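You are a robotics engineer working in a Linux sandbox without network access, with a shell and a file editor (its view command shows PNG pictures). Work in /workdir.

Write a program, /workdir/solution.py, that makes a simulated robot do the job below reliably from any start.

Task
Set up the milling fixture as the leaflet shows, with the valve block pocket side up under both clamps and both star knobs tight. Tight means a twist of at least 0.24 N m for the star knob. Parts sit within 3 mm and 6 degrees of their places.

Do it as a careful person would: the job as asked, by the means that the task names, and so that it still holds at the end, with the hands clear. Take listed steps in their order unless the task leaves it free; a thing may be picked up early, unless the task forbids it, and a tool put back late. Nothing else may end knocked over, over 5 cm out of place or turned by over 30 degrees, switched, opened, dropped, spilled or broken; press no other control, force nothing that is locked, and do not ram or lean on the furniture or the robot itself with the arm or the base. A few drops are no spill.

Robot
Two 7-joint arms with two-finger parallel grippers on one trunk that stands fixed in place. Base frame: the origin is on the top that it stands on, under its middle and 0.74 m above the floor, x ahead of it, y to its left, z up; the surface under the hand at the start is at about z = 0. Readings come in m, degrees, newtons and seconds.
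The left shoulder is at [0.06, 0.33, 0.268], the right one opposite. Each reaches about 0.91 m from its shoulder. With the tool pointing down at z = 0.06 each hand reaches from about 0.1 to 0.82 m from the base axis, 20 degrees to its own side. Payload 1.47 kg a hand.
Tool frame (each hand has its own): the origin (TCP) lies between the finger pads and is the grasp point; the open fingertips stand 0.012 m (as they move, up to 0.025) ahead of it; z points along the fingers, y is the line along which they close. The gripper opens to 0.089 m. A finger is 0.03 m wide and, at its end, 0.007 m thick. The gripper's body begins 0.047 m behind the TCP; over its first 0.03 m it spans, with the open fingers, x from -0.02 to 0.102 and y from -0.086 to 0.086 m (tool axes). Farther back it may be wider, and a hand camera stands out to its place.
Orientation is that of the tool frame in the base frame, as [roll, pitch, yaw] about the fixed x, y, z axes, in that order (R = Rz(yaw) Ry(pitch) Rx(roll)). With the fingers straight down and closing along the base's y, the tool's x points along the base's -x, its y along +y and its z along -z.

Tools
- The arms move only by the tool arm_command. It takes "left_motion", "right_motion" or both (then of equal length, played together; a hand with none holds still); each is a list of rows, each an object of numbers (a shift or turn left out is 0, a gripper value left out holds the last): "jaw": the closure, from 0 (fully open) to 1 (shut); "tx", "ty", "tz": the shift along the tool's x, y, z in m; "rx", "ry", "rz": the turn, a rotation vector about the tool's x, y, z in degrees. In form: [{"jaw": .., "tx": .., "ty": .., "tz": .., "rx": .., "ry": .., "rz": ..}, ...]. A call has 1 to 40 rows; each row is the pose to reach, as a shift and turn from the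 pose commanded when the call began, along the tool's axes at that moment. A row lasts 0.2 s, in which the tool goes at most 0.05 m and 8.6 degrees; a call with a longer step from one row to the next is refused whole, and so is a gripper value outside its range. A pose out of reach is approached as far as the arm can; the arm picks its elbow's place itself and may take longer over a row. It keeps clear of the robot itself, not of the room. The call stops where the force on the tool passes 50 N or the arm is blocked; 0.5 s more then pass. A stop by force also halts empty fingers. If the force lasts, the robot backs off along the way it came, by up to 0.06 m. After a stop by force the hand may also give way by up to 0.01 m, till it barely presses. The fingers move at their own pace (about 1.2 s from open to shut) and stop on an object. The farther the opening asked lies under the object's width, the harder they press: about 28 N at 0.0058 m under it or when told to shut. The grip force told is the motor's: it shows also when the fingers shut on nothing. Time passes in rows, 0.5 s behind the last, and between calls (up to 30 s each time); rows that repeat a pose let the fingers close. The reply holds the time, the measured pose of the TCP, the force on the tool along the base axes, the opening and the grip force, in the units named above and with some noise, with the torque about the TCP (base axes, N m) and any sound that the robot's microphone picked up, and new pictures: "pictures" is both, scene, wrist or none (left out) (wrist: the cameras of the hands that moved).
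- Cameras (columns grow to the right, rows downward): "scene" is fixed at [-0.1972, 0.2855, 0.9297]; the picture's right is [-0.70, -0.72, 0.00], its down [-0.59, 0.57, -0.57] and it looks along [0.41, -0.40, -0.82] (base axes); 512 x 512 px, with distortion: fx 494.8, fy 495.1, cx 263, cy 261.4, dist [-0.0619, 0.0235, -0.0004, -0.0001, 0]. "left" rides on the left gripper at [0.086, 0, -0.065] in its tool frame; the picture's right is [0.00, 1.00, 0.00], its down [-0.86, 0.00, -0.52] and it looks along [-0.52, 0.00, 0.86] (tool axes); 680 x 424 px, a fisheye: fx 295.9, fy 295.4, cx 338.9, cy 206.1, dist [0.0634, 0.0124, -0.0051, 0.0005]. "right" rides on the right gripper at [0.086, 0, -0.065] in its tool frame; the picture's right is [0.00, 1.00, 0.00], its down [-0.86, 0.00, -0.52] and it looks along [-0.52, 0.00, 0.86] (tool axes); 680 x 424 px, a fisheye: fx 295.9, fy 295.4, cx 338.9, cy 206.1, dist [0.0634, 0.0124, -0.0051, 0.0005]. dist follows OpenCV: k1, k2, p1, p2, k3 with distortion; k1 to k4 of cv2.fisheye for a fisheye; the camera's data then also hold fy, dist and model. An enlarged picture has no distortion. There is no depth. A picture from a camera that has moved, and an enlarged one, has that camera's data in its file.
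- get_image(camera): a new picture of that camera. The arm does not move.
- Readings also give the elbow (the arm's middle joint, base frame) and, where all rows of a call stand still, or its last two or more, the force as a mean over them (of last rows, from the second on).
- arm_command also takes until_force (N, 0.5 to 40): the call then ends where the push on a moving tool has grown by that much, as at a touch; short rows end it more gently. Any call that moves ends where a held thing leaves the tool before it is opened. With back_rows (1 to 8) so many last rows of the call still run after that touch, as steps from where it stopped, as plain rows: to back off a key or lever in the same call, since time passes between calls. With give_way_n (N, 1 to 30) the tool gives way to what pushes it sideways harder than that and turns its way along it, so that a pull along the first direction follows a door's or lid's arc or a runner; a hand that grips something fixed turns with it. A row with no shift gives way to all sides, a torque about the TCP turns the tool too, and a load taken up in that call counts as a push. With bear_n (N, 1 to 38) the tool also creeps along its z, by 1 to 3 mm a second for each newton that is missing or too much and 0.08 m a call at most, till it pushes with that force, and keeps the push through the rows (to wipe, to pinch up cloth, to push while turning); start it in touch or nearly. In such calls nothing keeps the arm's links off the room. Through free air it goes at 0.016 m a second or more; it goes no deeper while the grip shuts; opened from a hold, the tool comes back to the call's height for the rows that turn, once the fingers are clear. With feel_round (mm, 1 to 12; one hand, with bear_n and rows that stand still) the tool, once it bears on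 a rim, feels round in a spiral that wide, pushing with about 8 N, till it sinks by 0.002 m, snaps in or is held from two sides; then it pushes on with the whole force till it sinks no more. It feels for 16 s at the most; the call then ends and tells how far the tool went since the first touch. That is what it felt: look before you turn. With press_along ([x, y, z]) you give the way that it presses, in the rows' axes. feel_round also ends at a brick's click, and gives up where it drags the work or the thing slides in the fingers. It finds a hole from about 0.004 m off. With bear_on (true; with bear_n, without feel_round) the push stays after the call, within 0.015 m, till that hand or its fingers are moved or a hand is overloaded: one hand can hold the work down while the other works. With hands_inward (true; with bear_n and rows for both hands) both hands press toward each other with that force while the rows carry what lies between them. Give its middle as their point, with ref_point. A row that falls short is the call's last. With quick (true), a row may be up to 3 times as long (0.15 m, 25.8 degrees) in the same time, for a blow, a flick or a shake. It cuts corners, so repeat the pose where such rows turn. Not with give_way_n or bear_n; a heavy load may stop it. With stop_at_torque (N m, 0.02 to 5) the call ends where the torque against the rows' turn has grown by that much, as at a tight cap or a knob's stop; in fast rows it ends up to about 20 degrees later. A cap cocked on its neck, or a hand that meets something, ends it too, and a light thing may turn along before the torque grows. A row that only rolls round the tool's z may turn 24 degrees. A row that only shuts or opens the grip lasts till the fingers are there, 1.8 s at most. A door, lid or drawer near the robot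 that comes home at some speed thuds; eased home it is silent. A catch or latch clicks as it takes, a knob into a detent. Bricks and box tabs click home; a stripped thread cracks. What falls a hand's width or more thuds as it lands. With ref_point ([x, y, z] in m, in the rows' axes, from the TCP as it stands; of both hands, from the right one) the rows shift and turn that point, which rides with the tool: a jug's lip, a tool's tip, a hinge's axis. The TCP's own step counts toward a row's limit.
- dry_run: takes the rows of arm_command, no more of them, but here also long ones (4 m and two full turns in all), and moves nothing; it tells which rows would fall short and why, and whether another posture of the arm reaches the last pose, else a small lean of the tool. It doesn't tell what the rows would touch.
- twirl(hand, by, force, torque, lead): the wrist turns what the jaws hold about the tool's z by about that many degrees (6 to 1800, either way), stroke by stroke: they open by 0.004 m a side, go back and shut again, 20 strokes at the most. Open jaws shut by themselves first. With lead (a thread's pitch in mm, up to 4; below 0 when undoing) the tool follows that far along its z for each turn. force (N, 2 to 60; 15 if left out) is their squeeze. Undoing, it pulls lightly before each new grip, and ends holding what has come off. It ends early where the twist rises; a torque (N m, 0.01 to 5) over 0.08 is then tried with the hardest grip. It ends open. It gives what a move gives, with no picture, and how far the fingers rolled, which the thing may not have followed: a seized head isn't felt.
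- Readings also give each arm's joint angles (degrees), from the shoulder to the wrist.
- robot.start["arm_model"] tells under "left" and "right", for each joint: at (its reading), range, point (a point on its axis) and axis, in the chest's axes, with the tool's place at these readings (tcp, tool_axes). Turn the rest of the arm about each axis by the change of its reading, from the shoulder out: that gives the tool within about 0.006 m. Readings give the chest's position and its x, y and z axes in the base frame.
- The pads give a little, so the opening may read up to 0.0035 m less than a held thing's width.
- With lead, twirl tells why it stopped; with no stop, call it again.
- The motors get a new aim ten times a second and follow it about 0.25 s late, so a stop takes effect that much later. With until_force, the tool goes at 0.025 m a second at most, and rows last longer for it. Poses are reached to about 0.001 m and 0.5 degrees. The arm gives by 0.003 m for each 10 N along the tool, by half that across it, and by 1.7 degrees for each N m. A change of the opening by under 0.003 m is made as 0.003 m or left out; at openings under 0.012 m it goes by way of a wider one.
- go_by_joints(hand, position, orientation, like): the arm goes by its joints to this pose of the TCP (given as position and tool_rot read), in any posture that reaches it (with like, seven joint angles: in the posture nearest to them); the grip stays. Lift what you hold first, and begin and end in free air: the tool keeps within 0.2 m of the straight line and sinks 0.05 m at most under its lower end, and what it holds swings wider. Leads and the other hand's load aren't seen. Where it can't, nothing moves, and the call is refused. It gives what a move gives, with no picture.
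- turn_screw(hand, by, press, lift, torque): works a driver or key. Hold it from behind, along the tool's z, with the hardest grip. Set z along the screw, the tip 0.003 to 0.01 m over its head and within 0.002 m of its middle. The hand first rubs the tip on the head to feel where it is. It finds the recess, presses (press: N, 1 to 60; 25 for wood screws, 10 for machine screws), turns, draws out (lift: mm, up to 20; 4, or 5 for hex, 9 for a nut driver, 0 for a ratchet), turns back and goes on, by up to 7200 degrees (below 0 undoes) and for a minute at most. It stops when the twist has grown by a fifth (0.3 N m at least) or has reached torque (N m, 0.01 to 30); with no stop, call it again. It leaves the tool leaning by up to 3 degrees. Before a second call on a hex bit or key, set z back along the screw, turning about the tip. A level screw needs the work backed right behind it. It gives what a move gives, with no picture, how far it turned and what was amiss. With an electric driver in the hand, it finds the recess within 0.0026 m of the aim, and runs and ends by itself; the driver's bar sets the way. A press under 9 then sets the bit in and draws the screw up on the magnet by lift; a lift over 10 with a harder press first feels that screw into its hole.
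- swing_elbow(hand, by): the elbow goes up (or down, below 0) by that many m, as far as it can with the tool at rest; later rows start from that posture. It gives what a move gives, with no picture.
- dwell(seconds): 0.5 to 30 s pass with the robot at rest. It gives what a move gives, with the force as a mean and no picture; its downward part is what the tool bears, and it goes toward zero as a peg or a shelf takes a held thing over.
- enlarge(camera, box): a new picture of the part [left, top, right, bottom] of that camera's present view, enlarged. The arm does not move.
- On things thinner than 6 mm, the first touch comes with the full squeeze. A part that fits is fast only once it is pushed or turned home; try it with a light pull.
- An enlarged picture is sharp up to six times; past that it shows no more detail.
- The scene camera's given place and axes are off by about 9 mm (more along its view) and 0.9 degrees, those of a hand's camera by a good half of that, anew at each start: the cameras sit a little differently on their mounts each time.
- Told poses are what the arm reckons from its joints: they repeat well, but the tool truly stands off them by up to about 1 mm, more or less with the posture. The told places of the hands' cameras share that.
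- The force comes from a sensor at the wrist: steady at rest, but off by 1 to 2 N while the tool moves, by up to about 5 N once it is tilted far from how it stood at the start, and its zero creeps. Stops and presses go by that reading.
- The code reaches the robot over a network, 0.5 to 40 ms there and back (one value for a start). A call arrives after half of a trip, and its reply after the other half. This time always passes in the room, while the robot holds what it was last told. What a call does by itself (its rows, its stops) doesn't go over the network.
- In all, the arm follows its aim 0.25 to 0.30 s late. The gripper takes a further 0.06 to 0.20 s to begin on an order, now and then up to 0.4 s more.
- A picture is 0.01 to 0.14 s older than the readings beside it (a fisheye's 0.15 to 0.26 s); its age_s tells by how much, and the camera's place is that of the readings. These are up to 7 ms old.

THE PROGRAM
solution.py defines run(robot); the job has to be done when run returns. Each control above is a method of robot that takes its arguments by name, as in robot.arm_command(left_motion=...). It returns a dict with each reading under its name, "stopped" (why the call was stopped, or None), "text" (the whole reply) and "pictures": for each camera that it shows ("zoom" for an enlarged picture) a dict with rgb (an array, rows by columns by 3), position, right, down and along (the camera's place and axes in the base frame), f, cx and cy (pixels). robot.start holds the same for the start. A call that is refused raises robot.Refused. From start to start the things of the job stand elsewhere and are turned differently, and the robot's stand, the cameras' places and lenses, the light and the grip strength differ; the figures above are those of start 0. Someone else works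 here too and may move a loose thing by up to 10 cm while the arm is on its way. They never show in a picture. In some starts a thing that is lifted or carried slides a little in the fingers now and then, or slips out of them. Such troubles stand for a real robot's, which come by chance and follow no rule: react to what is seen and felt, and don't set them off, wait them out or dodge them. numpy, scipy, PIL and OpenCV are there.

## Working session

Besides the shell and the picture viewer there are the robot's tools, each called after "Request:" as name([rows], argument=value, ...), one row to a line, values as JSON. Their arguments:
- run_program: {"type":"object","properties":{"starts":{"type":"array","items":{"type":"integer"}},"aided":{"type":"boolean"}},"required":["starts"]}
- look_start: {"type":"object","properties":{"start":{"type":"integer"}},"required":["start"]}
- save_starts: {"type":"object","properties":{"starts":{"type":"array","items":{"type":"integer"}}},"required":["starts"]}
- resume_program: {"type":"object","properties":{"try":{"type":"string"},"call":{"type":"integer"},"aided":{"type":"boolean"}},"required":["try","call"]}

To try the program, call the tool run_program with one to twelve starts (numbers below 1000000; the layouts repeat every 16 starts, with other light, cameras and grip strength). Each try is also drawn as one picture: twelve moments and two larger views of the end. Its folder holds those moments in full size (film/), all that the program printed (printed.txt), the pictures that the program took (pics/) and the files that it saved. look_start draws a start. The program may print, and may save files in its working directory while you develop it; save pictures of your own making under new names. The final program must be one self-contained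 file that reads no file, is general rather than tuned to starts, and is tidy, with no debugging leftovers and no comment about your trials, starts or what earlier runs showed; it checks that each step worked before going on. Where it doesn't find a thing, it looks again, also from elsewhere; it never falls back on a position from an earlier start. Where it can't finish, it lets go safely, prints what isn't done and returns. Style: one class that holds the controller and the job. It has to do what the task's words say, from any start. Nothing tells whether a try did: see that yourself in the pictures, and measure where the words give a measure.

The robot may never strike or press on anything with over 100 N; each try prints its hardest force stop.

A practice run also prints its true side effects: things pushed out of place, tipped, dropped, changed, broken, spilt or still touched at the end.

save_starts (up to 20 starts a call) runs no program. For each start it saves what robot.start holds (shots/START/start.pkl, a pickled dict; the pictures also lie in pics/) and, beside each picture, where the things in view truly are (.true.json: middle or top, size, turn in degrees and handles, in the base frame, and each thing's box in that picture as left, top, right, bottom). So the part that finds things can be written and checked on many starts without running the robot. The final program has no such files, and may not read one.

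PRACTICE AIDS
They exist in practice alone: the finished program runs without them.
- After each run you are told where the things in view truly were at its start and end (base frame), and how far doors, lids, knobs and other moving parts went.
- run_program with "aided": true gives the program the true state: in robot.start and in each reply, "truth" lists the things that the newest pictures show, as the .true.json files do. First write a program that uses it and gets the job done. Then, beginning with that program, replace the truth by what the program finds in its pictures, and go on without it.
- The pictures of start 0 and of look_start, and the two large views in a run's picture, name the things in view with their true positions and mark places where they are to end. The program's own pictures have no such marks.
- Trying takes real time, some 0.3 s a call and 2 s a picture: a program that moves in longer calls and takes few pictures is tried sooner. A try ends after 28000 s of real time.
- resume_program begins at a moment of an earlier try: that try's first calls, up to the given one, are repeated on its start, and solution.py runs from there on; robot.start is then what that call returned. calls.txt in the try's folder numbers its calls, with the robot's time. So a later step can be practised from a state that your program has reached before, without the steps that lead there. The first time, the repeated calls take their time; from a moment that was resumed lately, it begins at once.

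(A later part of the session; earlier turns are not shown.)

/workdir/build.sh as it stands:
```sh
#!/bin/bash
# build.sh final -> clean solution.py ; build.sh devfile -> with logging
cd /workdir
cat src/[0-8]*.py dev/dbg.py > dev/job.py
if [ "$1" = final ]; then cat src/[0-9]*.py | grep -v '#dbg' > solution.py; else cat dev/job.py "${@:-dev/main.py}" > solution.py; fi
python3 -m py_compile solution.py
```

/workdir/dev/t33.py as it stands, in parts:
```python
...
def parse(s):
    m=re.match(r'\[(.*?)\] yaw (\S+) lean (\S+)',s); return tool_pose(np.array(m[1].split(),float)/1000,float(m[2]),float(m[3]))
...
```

Request:
run_program(starts=[103,108,110,112,115,105,107,109,111,119,124,126])

```text
start 103: the program ran to its end; ended at 1624 s after 827 calls; force stops 0; side effects: none; picture: runs/037_start103/film.png
truly, at the start (base frame, m): rest button middle [0.466, -0.346, 0.013], turned -46.0 degrees; rest button middle [0.186, -0.623, 0.013], turned 85.0 degrees; rest button middle [0.171, -0.325, 0.013], turned 179.0 degrees; thick locating pin middle [0.113, -0.568, 0.023], turned -118.0 degrees; thin locating pin middle [0.318, -0.495, 0.029], turned -81.0 degrees; tooling ball middle [0.362, -0.683, 0.027], turned 18.0 degrees; valve block middle [0.144, -0.007, 0.012], turned -41.0 degrees; heel post middle [0.136, -0.469, 0.028], turned 119.0 degrees; strap clamp middle [0.361, 0.187, 0.006], turned -22.0 degrees; thick washer middle [0.367, -0.435, 0.032], turned -81.0 degrees; heel post middle [0.326, -0.667, 0.01], turned -7.0 degrees; strap clamp middle [0.149, -0.242, 0.006], turned 93.0 degrees; thick washer middle [0.375, -0.486, 0.032], turned -81.0 degrees; star knob middle [0.305, -0.089, 0.014], turned -131.0 degrees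; star knob middle [0.158, -0.16, 0.014], turned 94.0 degrees; leaflet middle [0.595, -0.301, 0.133], turned -89.0 degrees
truly, at the end (base frame, m): rest button middle [0.262, -0.196, 0.03], turned -88.0 degrees; rest button middle [0.28, -0.304, 0.029], turned -145.0 degrees; rest button middle [0.298, -0.196, 0.029], turned -21.0 degrees; thick locating pin middle [0.268, -0.226, 0.039], turned -68.0 degrees; thin locating pin middle [0.268, -0.276, 0.039], turned -21.0 degrees; tooling ball middle [0.336, -0.25, 0.044], turned 68.0 degrees; valve block middle [0.28, -0.251, 0.054], turned -90.0 degrees; heel post middle [0.28, -0.134, 0.045], turned -91.0 degrees; strap clamp middle [0.28, -0.34, 0.072], turned -90.0 degrees; thick washer middle [0.279, -0.166, 0.081], turned -20.0 degrees; heel post middle [0.28, -0.366, 0.045], turned -145.0 degrees; strap clamp middle [0.28, -0.161, 0.072], turned 90.0 degrees; thick washer middle [0.28, -0.334, 0.081], turned -50.0 degrees; star knob middle [0.28, -0.334, 0.098], turned -169.0 degrees; star knob middle [0.28, -0.166, 0.098], turned 33.0 degrees
The fixture is set up and both knobs are tight.
seated 15 views 130 cpu 191 MB 405 {'SLIPPED': 1, 'RELAY': 7, 'NO ROUTE': 1, ' feel [': 5, 'FREE': 1, 'in hand again': 4}

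start 108: the program ran to its end; ended at 1362 s after 660 calls; force stops 0; side effects: none; picture: runs/037_start108/film.png
truly, at the start (base frame, m): rest button middle [0.247, -0.578, 0.013], turned 8.0 degrees; rest button middle [0.406, -0.416, 0.013], turned -6.0 degrees; rest button middle [0.17, -0.302, 0.013], turned 30.0 degrees; thick locating pin middle [0.124, -0.461, 0.023], turned -48.0 degrees; thin locating pin middle [0.293, -0.393, 0.029], turned -95.0 degrees; tooling ball middle [0.347, -0.561, 0.027], turned 152.0 degrees; valve block middle [0.075, 0.149, 0.012], turned 90.0 degrees; heel post middle [0.325, -0.308, 0.01], turned 87.0 degrees; strap clamp middle [0.418, -0.097, 0.006], turned -23.0 degrees; thick washer middle [0.355, -0.346, 0.032], turned -95.0 degrees; heel post middle [0.402, -0.545, 0.01], turned 56.0 degrees; strap clamp middle [0.126, 0.014, 0.006], turned 40.0 degrees; thick washer middle [0.351, -0.397, 0.032], turned -95.0 degrees; star knob middle [0.591, 0.075, 0.014], turned -9.0 degrees; star knob middle [0.31, 0.091, 0.014], turned -89.0 degrees; fixture parts holder middle [0.291, -0.419, 0.017], turned -95.0 degrees
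truly, at the end (base frame, m): rest button middle [0.28, -0.204, 0.029], turned 138.0 degrees; rest button middle [0.298, -0.096, 0.03], turned -6.0 degrees; rest button middle [0.262, -0.096, 0.03], turned -40.0 degrees; thick locating pin middle [0.268, -0.126, 0.039], turned -28.0 degrees; thin locating pin middle [0.268, -0.176, 0.039], turned -49.0 degrees; tooling ball middle [0.336, -0.15, 0.044], turned -168.0 degrees; valve block middle [0.28, -0.15, 0.054], turned -90.0 degrees; heel post middle [0.28, -0.266, 0.045], turned -125.0 degrees; strap clamp middle [0.28, -0.06, 0.072], turned 90.0 degrees; thick washer middle [0.28, -0.067, 0.081], turned -40.0 degrees; heel post middle [0.28, -0.034, 0.045], turned 15.0 degrees; strap clamp middle [0.28, -0.24, 0.072], turned -90.0 degrees; thick washer middle [0.28, -0.234, 0.081], turned -60.0 degrees; star knob middle [0.28, -0.234, 0.098], turned 147.0 degrees; star knob middle [0.28, -0.066, 0.098], turned -147.0 degrees
The fixture is set up and both knobs are tight.
seated 15 views 107 cpu 316 MB 378 {'RELAY': 1, 'NO ROUTE': 1, ' feel [': 4, 'NUDGE': 1, 'FREE': 1, 'in hand again': 2}

start 110: the program ran to its end; ended at 1367 s after 677 calls; force stops 0; side effects: none; picture: runs/037_start110/film.png
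truly, at the start (base frame, m): rest button middle [0.297, -0.01, 0.008], turned -179.0 degrees; rest button middle [0.157, -0.17, 0.013], turned -164.0 degrees; rest button middle [0.194, -0.068, 0.013], turned 115.0 degrees; thick locating pin middle [0.392, -0.01, 0.023], turned 15.0 degrees; thin locating pin middle [0.295, -0.114, 0.029], turned -90.0 degrees; tooling ball middle [0.4, 0.03, 0.027], turned -141.0 degrees; valve block middle [0.206, 0.402, 0.012], turned 166.0 degrees; heel post middle [0.221, -0.271, 0.01], turned 175.0 degrees; strap clamp middle [0.552, 0.503, 0.006], turned 145.0 degrees; thick washer middle [0.353, -0.062, 0.032], turned -90.0 degrees; heel post middle [0.401, -0.086, 0.028], turned 2.0 degrees; strap clamp middle [0.376, 0.233, 0.006], turned -84.0 degrees; thick washer middle [0.353, -0.114, 0.032], turned -90.0 degrees; star knob middle [0.063, 0.161, 0.014], turned 87.0 degrees; star knob middle [0.359, 0.372, 0.014], turned 96.0 degrees; leaflet middle [0.539, 0.211, 0.133], turned -86.0 degrees
truly, at the end (base frame, m): rest button middle [0.28, 0.096, 0.029], turned 73.0 degrees; rest button middle [0.298, 0.204, 0.029], turned 176.0 degrees; rest button middle [0.262, 0.204, 0.029], turned -165.0 degrees; thick locating pin middle [0.268, 0.174, 0.039], turned 15.0 degrees; thin locating pin middle [0.268, 0.124, 0.039], turned -17.0 degrees; tooling ball middle [0.336, 0.15, 0.044], turned 159.0 degrees; valve block middle [0.28, 0.149, 0.054], turned -90.0 degrees; heel post middle [0.28, 0.034, 0.045], turned 4.0 degrees; strap clamp middle [0.28, 0.06, 0.072], turned -90.0 degrees; thick washer middle [0.28, 0.234, 0.081], turned -60.0 degrees; heel post middle [0.28, 0.266, 0.045], turned 92.0 degrees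; strap clamp middle [0.28, 0.24, 0.072], turned 90.0 degrees; thick washer middle [0.28, 0.066, 0.081], turned -80.0 degrees; star knob middle [0.28, 0.066, 0.098], turned 101.0 degrees; star knob middle [0.28, 0.234, 0.098], turned 74.0 degrees
The fixture is set up and both knobs are tight.
seated 15 views 96 cpu 142 MB 378 {'RELAY': 4, ' feel [': 2, 'in hand again': 2}

start 112: the program ran to its end; ended at 1232 s after 598 calls; force stops 0; side effects: none; picture: runs/037_start112/film.png
truly, at the start (base frame, m): rest button middle [0.334, -0.189, 0.013], turned 49.0 degrees; rest button middle [0.107, -0.552, 0.013], turned 30.0 degrees; rest button middle [0.407, -0.529, 0.013], turned -77.0 degrees; thick locating pin middle [0.124, -0.093, 0.023], turned -91.0 degrees; thin locating pin middle [0.336, -0.391, 0.029], turned -89.0 degrees; tooling ball middle [0.131, -0.21, 0.027], turned 47.0 degrees; valve block middle [0.196, 0.205, 0.012], turned -41.0 degrees; heel post middle [0.464, -0.465, 0.01], turned -105.0 degrees; strap clamp middle [0.344, 0.045, 0.006], turned -136.0 degrees; thick washer middle [0.394, -0.338, 0.032], turned -89.0 degrees; heel post middle [0.143, -0.401, 0.028], turned -108.0 degrees; strap clamp middle [0.36, 0.168, 0.006], turned 47.0 degrees; thick washer middle [0.394, -0.39, 0.032], turned -89.0 degrees; star knob middle [0.328, -0.055, 0.014], turned 31.0 degrees; star knob middle [0.161, 0.059, 0.014], turned -13.0 degrees; leaflet middle [0.554, -0.132, 0.133], turned -89.0 degrees
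truly, at the end (base frame, m): rest button middle [0.212, -0.096, 0.03], turned -70.0 degrees; rest button middle [0.23, -0.204, 0.029], turned -163.0 degrees; rest button middle [0.248, -0.096, 0.03], turned -27.0 degrees; thick locating pin middle [0.218, -0.126, 0.039], turned -61.0 degrees; thin locating pin middle [0.218, -0.176, 0.039], turned -29.0 degrees; tooling ball middle [0.286, -0.15, 0.044], turned 27.0 degrees; valve block middle [0.23, -0.15, 0.054], turned -90.0 degrees; heel post middle [0.23, -0.266, 0.045], turned 55.0 degrees; strap clamp middle [0.23, -0.06, 0.072], turned 89.0 degrees; thick washer middle [0.23, -0.067, 0.081], turned -10.0 degrees; heel post middle [0.23, -0.034, 0.045], turned 12.0 degrees; strap clamp middle [0.23, -0.24, 0.072], turned -90.0 degrees; thick washer middle [0.23, -0.234, 0.081], turned -51.0 degrees; star knob middle [0.23, -0.066, 0.098], turned -87.0 degrees; star knob middle [0.23, -0.234, 0.098], turned -35.0 degrees
The fixture is set up and both knobs are tight.
seated 15 views 94 cpu 129 MB 367 {'SLIPPED': 1, 'RELAY': 1, ' feel [': 3, 'in hand again': 2}

start 115: the program ran to its end; ended at 1263 s after 626 calls; force stops 0; side effects: none; picture: runs/037_start115/film.png
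truly, at the start (base frame, m): rest button middle [0.265, 0.149, 0.013], turned -143.0 degrees; rest button middle [0.094, -0.007, 0.013], turned 123.0 degrees; rest button middle [0.336, 0.27, 0.013], turned 160.0 degrees; thick locating pin middle [0.415, -0.055, 0.023], turned -165.0 degrees; thin locating pin middle [0.313, 0.042, 0.029], turned -87.0 degrees; tooling ball middle [0.167, 0.141, 0.027], turned -178.0 degrees; valve block middle [0.05, 0.513, 0.012], turned -82.0 degrees; heel post middle [0.219, 0.063, 0.028], turned -87.0 degrees; strap clamp middle [0.162, 0.718, 0.006], turned -68.0 degrees; thick washer middle [0.368, 0.097, 0.032], turned -87.0 degrees; heel post middle [0.217, -0.113, 0.028], turned 174.0 degrees; strap clamp middle [0.344, 0.494, 0.006], turned -21.0 degrees; thick washer middle [0.371, 0.045, 0.032], turned -87.0 degrees; star knob middle [0.334, 0.4, 0.014], turned 130.0 degrees; star knob middle [0.376, 0.624, 0.014], turned 62.0 degrees; leaflet middle [0.537, 0.307, 0.133], turned -84.0 degrees
truly, at the end (base frame, m): rest button middle [0.248, 0.354, 0.03], turned 86.0 degrees; rest button middle [0.23, 0.246, 0.029], turned 174.0 degrees; rest button middle [0.212, 0.354, 0.03], turned 168.0 degrees; thick locating pin middle [0.218, 0.324, 0.039], turned -134.0 degrees; thin locating pin middle [0.218, 0.274, 0.039], turned 170.0 degrees; tooling ball middle [0.286, 0.3, 0.044], turned 102.0 degrees; valve block middle [0.23, 0.3, 0.054], turned -90.0 degrees; heel post middle [0.23, 0.416, 0.045], turned 33.0 degrees; strap clamp middle [0.23, 0.21, 0.072], turned -90.0 degrees; thick washer middle [0.23, 0.384, 0.081], turned 0.0 degrees; heel post middle [0.23, 0.184, 0.045], turned -175.0 degrees; strap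 clamp middle [0.23, 0.39, 0.072], turned 90.0 degrees; thick washer middle [0.23, 0.216, 0.081], turned -70.0 degrees; star knob middle [0.23, 0.384, 0.098], turned 130.0 degrees; star knob middle [0.23, 0.216, 0.098], turned -50.0 degrees
The fixture is set up and both knobs are tight.
seated 15 views 102 cpu 139 MB 375 {'RELAY': 1, ' feel [': 3, 'in hand again': 4}

start 105: the program ran to its end; ended at 1112 s after 532 calls; force stops 0; side effects: none; picture: runs/037_start105/film.png
truly, at the start (base frame, m): rest button middle [0.144, 0.057, 0.013], turned 45.0 degrees; rest button middle [0.135, -0.217, 0.013], turned 113.0 degrees; rest button middle [0.435, -0.211, 0.013], turned 137.0 degrees; thick locating pin middle [0.431, -0.178, 0.023], turned 88.0 degrees; thin locating pin middle [0.28, -0.323, 0.029], turned -88.0 degrees; tooling ball middle [0.181, -0.262, 0.027], turned -107.0 degrees; valve block middle [0.244, 0.331, 0.012], turned -12.0 degrees; heel post middle [0.398, -0.294, 0.028], turned 10.0 degrees; strap clamp middle [0.242, 0.153, 0.006], turned -135.0 degrees; thick washer middle [0.336, -0.27, 0.032], turned -88.0 degrees; heel post middle [0.425, -0.356, 0.028], turned 162.0 degrees; strap clamp middle [0.419, 0.072, 0.006], turned 97.0 degrees; thick washer middle [0.338, -0.322, 0.032], turned -88.0 degrees; star knob middle [0.402, -0.07, 0.014], turned -71.0 degrees; star knob middle [0.388, 0.216, 0.014], turned -2.0 degrees; leaflet middle [0.586, 0.044, 0.133], turned -98.0 degrees
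truly, at the end (base frame, m): rest button middle [0.262, 0.004, 0.03], turned 46.0 degrees; rest button middle [0.28, -0.104, 0.029], turned 133.0 degrees; rest button middle [0.298, 0.004, 0.029], turned 167.0 degrees; thick locating pin middle [0.268, -0.026, 0.039], turned 137.0 degrees; thin locating pin middle [0.268, -0.076, 0.039], turned -91.0 degrees; tooling ball middle [0.336, -0.05, 0.044], turned -118.0 degrees; valve block middle [0.28, -0.05, 0.054], turned -90.0 degrees; heel post middle [0.28, 0.066, 0.045], turned 140.0 degrees; strap clamp middle [0.28, 0.04, 0.072], turned 90.0 degrees; thick washer middle [0.28, 0.034, 0.081], turned -72.0 degrees; heel post middle [0.28, -0.166, 0.045], turned -107.0 degrees; strap clamp middle [0.28, -0.14, 0.072], turned -90.0 degrees; thick washer middle [0.28, -0.134, 0.081], turned -80.0 degrees; star knob middle [0.28, 0.034, 0.098], turned -128.0 degrees; star knob middle [0.28, -0.134, 0.098], turned -100.0 degrees
The fixture is set up and both knobs are tight.
seated 15 views 85 cpu 109 MB 381 {' feel [': 2}

start 107: the program ran to its end; ended at 1239 s after 592 calls; force stops 0; side effects: none; picture: runs/037_start107/film.png
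truly, at the start (base frame, m): rest button middle [0.405, -0.124, 0.013], turned -101.0 degrees; rest button middle [0.138, -0.405, 0.013], turned 95.0 degrees; rest button middle [0.354, -0.221, 0.013], turned -68.0 degrees; thick locating pin middle [0.147, -0.227, 0.023], turned 99.0 degrees; thin locating pin middle [0.289, -0.383, 0.029], turned -99.0 degrees; tooling ball middle [0.133, -0.139, 0.027], turned -176.0 degrees; valve block middle [0.139, 0.158, 0.012], turned 86.0 degrees; heel post middle [0.097, -0.421, 0.028], turned -101.0 degrees; strap clamp middle [0.109, -0.032, 0.006], turned -113.0 degrees; thick washer middle [0.355, -0.341, 0.032], turned -99.0 degrees; heel post middle [0.339, -0.271, 0.028], turned 176.0 degrees; strap clamp middle [0.253, 0.088, 0.006], turned -1.0 degrees; thick washer middle [0.347, -0.392, 0.032], turned -99.0 degrees; star knob middle [0.467, 0.244, 0.014], turned -151.0 degrees; star knob middle [0.38, 0.103, 0.014], turned 153.0 degrees; leaflet middle [0.541, -0.06, 0.133], turned -91.0 degrees
truly, at the end (base frame, m): rest button middle [0.212, -0.046, 0.03], turned -61.0 degrees; rest button middle [0.23, -0.154, 0.029], turned -121.0 degrees; rest button middle [0.248, -0.046, 0.029], turned 3.0 degrees; thick locating pin middle [0.218, -0.076, 0.039], turned 50.0 degrees; thin locating pin middle [0.218, -0.126, 0.039], turned -160.0 degrees; tooling ball middle [0.286, -0.1, 0.044], turned 4.0 degrees; valve block middle [0.23, -0.1, 0.054], turned -90.0 degrees; heel post middle [0.23, -0.216, 0.045], turned -62.0 degrees; strap clamp middle [0.23, -0.19, 0.072], turned -90.0 degrees; thick washer middle [0.23, -0.016, 0.081], turned -40.0 degrees; heel post middle [0.23, 0.016, 0.045], turned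 -124.0 degrees; strap clamp middle [0.23, -0.01, 0.072], turned 90.0 degrees; thick washer middle [0.23, -0.184, 0.081], turned -48.0 degrees; star knob middle [0.23, -0.184, 0.098], turned 29.0 degrees; star knob middle [0.23, -0.016, 0.098], turned 88.0 degrees
The fixture is set up and both knobs are tight.
seated 15 views 91 cpu 128 MB 369 {' feel [': 6, 'in hand again': 2}

start 109: the program ran to its end; ended at 1263 s after 606 calls; force stops 0; side effects: none; picture: runs/037_start109/film.png
truly, at the start (base frame, m): rest button middle [0.452, -0.31, 0.013], turned 3.0 degrees; rest button middle [0.155, -0.154, 0.013], turned 10.0 degrees; rest button middle [0.176, -0.452, 0.013], turned 7.0 degrees; thick locating pin middle [0.422, -0.026, 0.023], turned -44.0 degrees; thin locating pin middle [0.302, -0.37, 0.029], turned -89.0 degrees; tooling ball middle [0.396, -0.474, 0.027], turned 81.0 degrees; valve block middle [0.145, 0.135, 0.012], turned 157.0 degrees; heel post middle [0.181, -0.24, 0.028], turned -134.0 degrees; strap clamp middle [0.486, 0.19, 0.006], turned -174.0 degrees; thick washer middle [0.359, -0.317, 0.032], turned -89.0 degrees; heel post middle [0.219, -0.567, 0.028], turned 132.0 degrees; strap clamp middle [0.288, 0.067, 0.006], turned -138.0 degrees; thick washer middle [0.36, -0.369, 0.032], turned -89.0 degrees; star knob middle [0.281, 0.197, 0.014], turned 35.0 degrees; star knob middle [0.162, -0.105, 0.014], turned 108.0 degrees; leaflet middle [0.58, -0.158, 0.133], turned -89.0 degrees
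truly, at the end (base frame, m): rest button middle [0.298, -0.096, 0.029], turned 143.0 degrees; rest button middle [0.262, -0.096, 0.03], turned -40.0 degrees; rest button middle [0.28, -0.204, 0.029], turned 137.0 degrees; thick locating pin middle [0.268, -0.126, 0.039], turned -68.0 degrees; thin locating pin middle [0.268, -0.176, 0.039], turned -90.0 degrees; tooling ball middle [0.336, -0.15, 0.044], turned 80.0 degrees; valve block middle [0.28, -0.15, 0.054], turned -90.0 degrees; heel post middle [0.28, -0.034, 0.045], turned 105.0 degrees; strap clamp middle [0.28, -0.24, 0.072], turned -90.0 degrees; thick washer middle [0.28, -0.067, 0.081], turned -81.0 degrees; heel post middle [0.28, -0.266, 0.045], turned 152.0 degrees; strap clamp middle [0.28, -0.06, 0.072], turned 90.0 degrees; thick washer middle [0.28, -0.233, 0.081], turned -60.0 degrees; star knob middle [0.28, -0.234, 0.098], turned -57.0 degrees; star knob middle [0.28, -0.066, 0.098], turned 42.0 degrees
The fixture is set up and both knobs are tight.
seated 15 views 98 cpu 127 MB 386 {' feel [': 4, 'in hand again': 3}

start 111: the program ran to its end; ended at 1370 s after 665 calls; force stops 0; side effects: none; picture: runs/037_start111/film.png
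truly, at the start (base frame, m): rest button middle [0.366, 0.004, 0.013], turned 31.0 degrees; rest button middle [0.139, -0.258, 0.013], turned -62.0 degrees; rest button middle [0.391, -0.408, 0.013], turned 179.0 degrees; thick locating pin middle [0.394, -0.267, 0.023], turned -143.0 degrees; thin locating pin middle [0.272, -0.287, 0.029], turned -83.0 degrees; tooling ball middle [0.163, -0.15, 0.027], turned -68.0 degrees; valve block middle [0.275, 0.22, 0.012], turned -94.0 degrees; heel post middle [0.432, -0.187, 0.028], turned -148.0 degrees; strap clamp middle [0.066, 0.194, 0.006], turned 126.0 degrees; thick washer middle [0.323, -0.229, 0.032], turned -83.0 degrees; heel post middle [0.373, -0.165, 0.028], turned 31.0 degrees; strap clamp middle [0.178, 0.117, 0.006], turned 172.0 degrees; thick washer middle [0.329, -0.28, 0.032], turned -83.0 degrees; star knob middle [0.359, 0.372, 0.014], turned 48.0 degrees; star knob middle [0.432, 0.248, 0.014], turned -142.0 degrees; leaflet middle [0.586, 0.035, 0.133], turned -93.0 degrees
truly, at the end (base frame, m): rest button middle [0.262, 0.004, 0.03], turned 93.0 degrees; rest button middle [0.298, 0.004, 0.029], turned 44.0 degrees; rest button middle [0.28, -0.104, 0.029], turned -72.0 degrees; thick locating pin middle [0.268, -0.026, 0.039], turned -86.0 degrees; thin locating pin middle [0.268, -0.076, 0.039], turned -79.0 degrees; tooling ball middle [0.336, -0.05, 0.044], turned 11.0 degrees; valve block middle [0.28, -0.05, 0.054], turned -90.0 degrees; heel post middle [0.28, -0.166, 0.045], turned 159.0 degrees; strap clamp middle [0.28, -0.14, 0.072], turned -90.0 degrees; thick washer middle [0.28, 0.033, 0.081], turned -70.0 degrees; heel post middle [0.28, 0.066, 0.045], turned 122.0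 degrees; strap clamp middle [0.28, 0.04, 0.072], turned 90.0 degrees; thick washer middle [0.28, -0.134, 0.081], turned -80.0 degrees; star knob middle [0.28, -0.134, 0.098], turned -77.0 degrees; star knob middle [0.28, 0.034, 0.098], turned 148.0 degrees
The fixture is set up and both knobs are tight.
seated 15 views 103 cpu 148 MB 378 {'SLIPPED': 1, 'RELAY': 2, 'NOT THERE': 1, 'REFUSED': 1, ' feel [': 4, 'FREE': 1, 'in hand again': 6}

start 119: the program ran to its end; ended at 1295 s after 662 calls; force stops 0; side effects: none; picture: runs/037_start119/film.png
truly, at the start (base frame, m): rest button middle [0.466, -0.346, 0.013], turned -46.0 degrees; rest button middle [0.186, -0.623, 0.013], turned 85.0 degrees; rest button middle [0.171, -0.325, 0.013], turned 179.0 degrees; thick locating pin middle [0.113, -0.568, 0.023], turned -118.0 degrees; thin locating pin middle [0.318, -0.495, 0.029], turned -81.0 degrees; tooling ball middle [0.362, -0.683, 0.027], turned 18.0 degrees; valve block middle [0.144, -0.007, 0.012], turned -41.0 degrees; heel post middle [0.136, -0.469, 0.028], turned 119.0 degrees; strap clamp middle [0.361, 0.187, 0.006], turned -22.0 degrees; thick washer middle [0.367, -0.435, 0.032], turned -81.0 degrees; heel post middle [0.326, -0.667, 0.01], turned -7.0 degrees; strap clamp middle [0.149, -0.242, 0.006], turned 93.0 degrees; thick washer middle [0.375, -0.486, 0.032], turned -81.0 degrees; star knob middle [0.305, -0.089, 0.014], turned -131.0 degrees; star knob middle [0.158, -0.16, 0.014], turned 94.0 degrees; leaflet middle [0.595, -0.301, 0.133], turned -89.0 degrees
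truly, at the end (base frame, m): rest button middle [0.262, -0.196, 0.03], turned -87.0 degrees; rest button middle [0.28, -0.304, 0.029], turned -146.0 degrees; rest button middle [0.298, -0.196, 0.029], turned -93.0 degrees; thick locating pin middle [0.268, -0.226, 0.039], turned -69.0 degrees; thin locating pin middle [0.268, -0.276, 0.039], turned -22.0 degrees; tooling ball middle [0.336, -0.25, 0.044], turned 67.0 degrees; valve block middle [0.28, -0.25, 0.054], turned -90.0 degrees; heel post middle [0.28, -0.134, 0.045], turned -101.0 degrees; strap clamp middle [0.28, -0.34, 0.072], turned -90.0 degrees; thick washer middle [0.28, -0.166, 0.081], turned -23.0 degrees; heel post middle [0.28, -0.366, 0.045], turned 164.0 degrees; strap clamp middle [0.28, -0.16, 0.072], turned 90.0 degrees; thick washer middle [0.28, -0.334, 0.081], turned -51.0 degrees; star knob middle [0.28, -0.166, 0.098], turned -149.0 degrees; star knob middle [0.28, -0.334, 0.098], turned 51.0 degrees
The fixture is set up and both knobs are tight.
seated 15 views 105 cpu 161 MB 394 {'RELAY': 3, ' feel [': 2, 'in hand again': 1}

start 124: the program ran to its end; ended at 1508 s after 724 calls; force stops 0; side effects: none; picture: runs/037_start124/film.png
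truly, at the start (base frame, m): rest button middle [0.247, -0.578, 0.013], turned 8.0 degrees; rest button middle [0.406, -0.416, 0.013], turned -6.0 degrees; rest button middle [0.17, -0.302, 0.013], turned 30.0 degrees; thick locating pin middle [0.124, -0.461, 0.023], turned -48.0 degrees; thin locating pin middle [0.293, -0.393, 0.029], turned -95.0 degrees; tooling ball middle [0.347, -0.561, 0.027], turned 152.0 degrees; valve block middle [0.075, 0.149, 0.012], turned 90.0 degrees; heel post middle [0.325, -0.308, 0.01], turned 87.0 degrees; strap clamp middle [0.418, -0.097, 0.006], turned -23.0 degrees; thick washer middle [0.355, -0.346, 0.032], turned -95.0 degrees; heel post middle [0.402, -0.545, 0.01], turned 56.0 degrees; strap clamp middle [0.126, 0.014, 0.006], turned 40.0 degrees; thick washer middle [0.351, -0.398, 0.032], turned -95.0 degrees; star knob middle [0.591, 0.075, 0.014], turned -9.0 degrees; star knob middle [0.31, 0.091, 0.014], turned -89.0 degrees; leaflet middle [0.597, -0.242, 0.133], turned -90.0 degrees
truly, at the end (base frame, m): rest button middle [0.28, -0.204, 0.029], turned 137.0 degrees; rest button middle [0.298, -0.096, 0.03], turned -7.0 degrees; rest button middle [0.262, -0.096, 0.03], turned -43.0 degrees; thick locating pin middle [0.268, -0.126, 0.039], turned -28.0 degrees; thin locating pin middle [0.268, -0.176, 0.039], turned -50.0 degrees; tooling ball middle [0.336, -0.15, 0.044], turned -169.0 degrees; valve block middle [0.28, -0.15, 0.054], turned -90.0 degrees; heel post middle [0.28, -0.266, 0.045], turned -126.0 degrees; strap clamp middle [0.28, -0.061, 0.072], turned 90.0 degrees; thick washer middle [0.28, -0.067, 0.081], turned -41.0 degrees; heel post middle [0.28, -0.034, 0.045], turned 20.0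 degrees; strap clamp middle [0.28, -0.24, 0.072], turned -90.0 degrees; thick washer middle [0.28, -0.234, 0.081], turned -60.0 degrees; star knob middle [0.28, -0.234, 0.098], turned 148.0 degrees; star knob middle [0.28, -0.066, 0.098], turned -146.0 degrees
The fixture is set up and both knobs are tight.
seated 15 views 117 cpu 324 MB 381 {'RELAY': 1, 'NO ROUTE': 1, ' feel [': 5, 'NUDGE': 1, 'FREE': 1, 'in hand again': 2}

start 126: the program ran to its end; ended at 1447 s after 733 calls; force stops 0; side effects: none; picture: runs/037_start126/film.png
truly, at the start (base frame, m): rest button middle [0.297, -0.01, 0.008], turned -179.0 degrees; rest button middle [0.157, -0.17, 0.013], turned -164.0 degrees; rest button middle [0.194, -0.068, 0.013], turned 115.0 degrees; thick locating pin middle [0.392, -0.01, 0.023], turned 15.0 degrees; thin locating pin middle [0.295, -0.114, 0.029], turned -90.0 degrees; tooling ball middle [0.4, 0.03, 0.027], turned -141.0 degrees; valve block middle [0.206, 0.402, 0.012], turned 166.0 degrees; heel post middle [0.221, -0.271, 0.01], turned 175.0 degrees; strap clamp middle [0.552, 0.503, 0.006], turned 145.0 degrees; thick washer middle [0.353, -0.062, 0.032], turned -90.0 degrees; heel post middle [0.401, -0.086, 0.028], turned 2.0 degrees; strap clamp middle [0.376, 0.233, 0.006], turned -84.0 degrees; thick washer middle [0.353, -0.114, 0.032], turned -90.0 degrees; star knob middle [0.063, 0.161, 0.014], turned 87.0 degrees; star knob middle [0.359, 0.372, 0.014], turned 96.0 degrees; leaflet middle [0.539, 0.211, 0.133], turned -86.0 degrees
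truly, at the end (base frame, m): rest button middle [0.28, 0.096, 0.029], turned 74.0 degrees; rest button middle [0.298, 0.204, 0.029], turned 176.0 degrees; rest button middle [0.262, 0.204, 0.03], turned -47.0 degrees; thick locating pin middle [0.268, 0.174, 0.039], turned 14.0 degrees; thin locating pin middle [0.268, 0.124, 0.039], turned -20.0 degrees; tooling ball middle [0.336, 0.15, 0.044], turned -91.0 degrees; valve block middle [0.281, 0.15, 0.054], turned -90.0 degrees; heel post middle [0.28, 0.034, 0.045], turned 4.0 degrees; strap clamp middle [0.28, 0.06, 0.072], turned -90.0 degrees; thick washer middle [0.28, 0.234, 0.081], turned -56.0 degrees; heel post middle [0.28, 0.266, 0.045], turned 92.0 degrees; strap clamp middle [0.28, 0.24, 0.072], turned 90.0 degrees; thick washer middle [0.28, 0.066, 0.081], turned -79.0 degrees; star knob middle [0.28, 0.066, 0.098], turned 50.0 degrees; star knob middle [0.28, 0.234, 0.098], turned 22.0 degrees
The fixture is set up and both knobs are tight.
seated 15 views 102 cpu 154 MB 394 {'RELAY': 4, 'NOT THERE': 1, 'REFUSED': 1, ' feel [': 4, 'FREE': 1, 'in hand again': 2}
```

```bash
cd /workdir && ./build.sh final && grep -c dbg solution.py; wc -l solution.py; awk 'length>120' solution.py | wc -l; python3 tmp/unused.py; python3 -c "import ast;ast.parse(open('solution.py').read());print('ok')"; cp solution.py /tmp/final_038.py; rm -rf /tmp/src_038; cp -r src /tmp/src_038; ls runs | tail -20
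```

```text
0
2319 solution.py
0
unused method __init__
unused func run
undefined lathe at
ok
034_start72
034_start74
034_start78
034_start80
034_start92
035_start71
036_start71
036_start87
037_start103
037_start105
037_start107
037_start108
037_start109
037_start110
037_start111
037_start112
037_start115
037_start119
037_start124
037_start126
```

```bash
cd /workdir && grep -n -E "RELAY|SLIP|slip|REFUSED|LOST|lost" runs/037_start103/log.txt | head -40; echo; grep -n -E "REFUSED" runs/037_start111/log.txt runs/037_start126/log.txt | cut -c1-260 | head
```

```text
270:194 button <[ 169.7 -326.    25. ] yaw 180.0 lean -0.0> (left, RELAY, 6.625, <[ 186.7 -323.    36.4] yaw 10.0 lean -30.0>, 0.01846, <[-9.2  0.  18.5] yaw 180.0 z [0.5   0.    0.866]>)
284:257.9 button <[ 169.3 -325.7   25.1] yaw -180.0 lean -0.0> (right, RELAY, 7.047, <[ 180.7 -321.6   39.5] yaw 20.0 lean -30.0>, 0.022, <[-3.2  0.  18.5] yaw 180.0 z [0.5   0.    0.866]>)
313:306.6 button <[280.2  18.6   8. ] yaw -15.4 z [ 0.95  -0.312  0.   ]> (right, RELAY, 6.292, <[306.8   9.9  31.3] yaw -18.2 lean -35.0>, 0.028, <[-9.6  0.  35.2] yaw 0.0 lean 55.0>)
356:  SLIPPED 413.2 [0.479  0.0494 0.1045]
368:420.5 button <[503.8 -57.2  25. ] yaw 180.0 lean -0.0> (left, RELAY, 4.336, <[506.4 -50.   30.7] yaw -110.0 lean 45.0>, 0.028, <[1.4 0.  9.5] yaw 180.0 z [-0.707  0.     0.707]>)
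382:441.9 button <[455.4 -45.3  25. ] yaw 180.0 lean -0.0> (left, RELAY, 4.472, <[459.3 -38.7  30.7] yaw -120.0 lean 45.0>, 0.028, <[1.4 0.  9.5] yaw 180.0 z [-0.707  0.     0.707]>)
406:485.5 button <[418.2 -50.4   8. ] yaw 99.3 z [-0.16   0.987  0.   ]> (right, RELAY, 6.444, <[413.3 -19.9  28.5] yaw -80.8 lean 55.0>, 0.028, <[ 0.9  0.  37.1] yaw 0.0 lean -35.0>)
658:1012 knob <[304.  -89.9   0. ] yaw 18.7 z [ 0. -0.  1.]> (right, RELAY, 2.24, <[306.1 -79.4  32.6] yaw 78.7 lean -20.0>, 0.04939, <[ 1.2  0.  34.3] yaw 0.0 lean -20.0>)

runs/037_start111/log.txt:289:    REFUSED it found no way there; nothing moved right <[ 477.9 -286.4   40.9] yaw 80.0 lean 55.1> <[ 490.4 -287.3   55.1] yaw -60.0 lean -35.0> (-32, 23.3, 15, 133.7, 63.8, 56.6, -150.4) [ -7.  24.   0. 117.  30.  65.  33.]
runs/037_start126/log.txt:374:    REFUSED it found no way there; nothing moved right <[ 217.7 -311.2   53.6] yaw -94.7 lean -39.8> <[ 218.2 -311.6   53.7] yaw -94.8 lean -40.0> (-17, -30.2, -25.5, 180.6, 25.9, 52.8, 37.2) [-37. -27.   0. 179.  40.  59.  28.]
```

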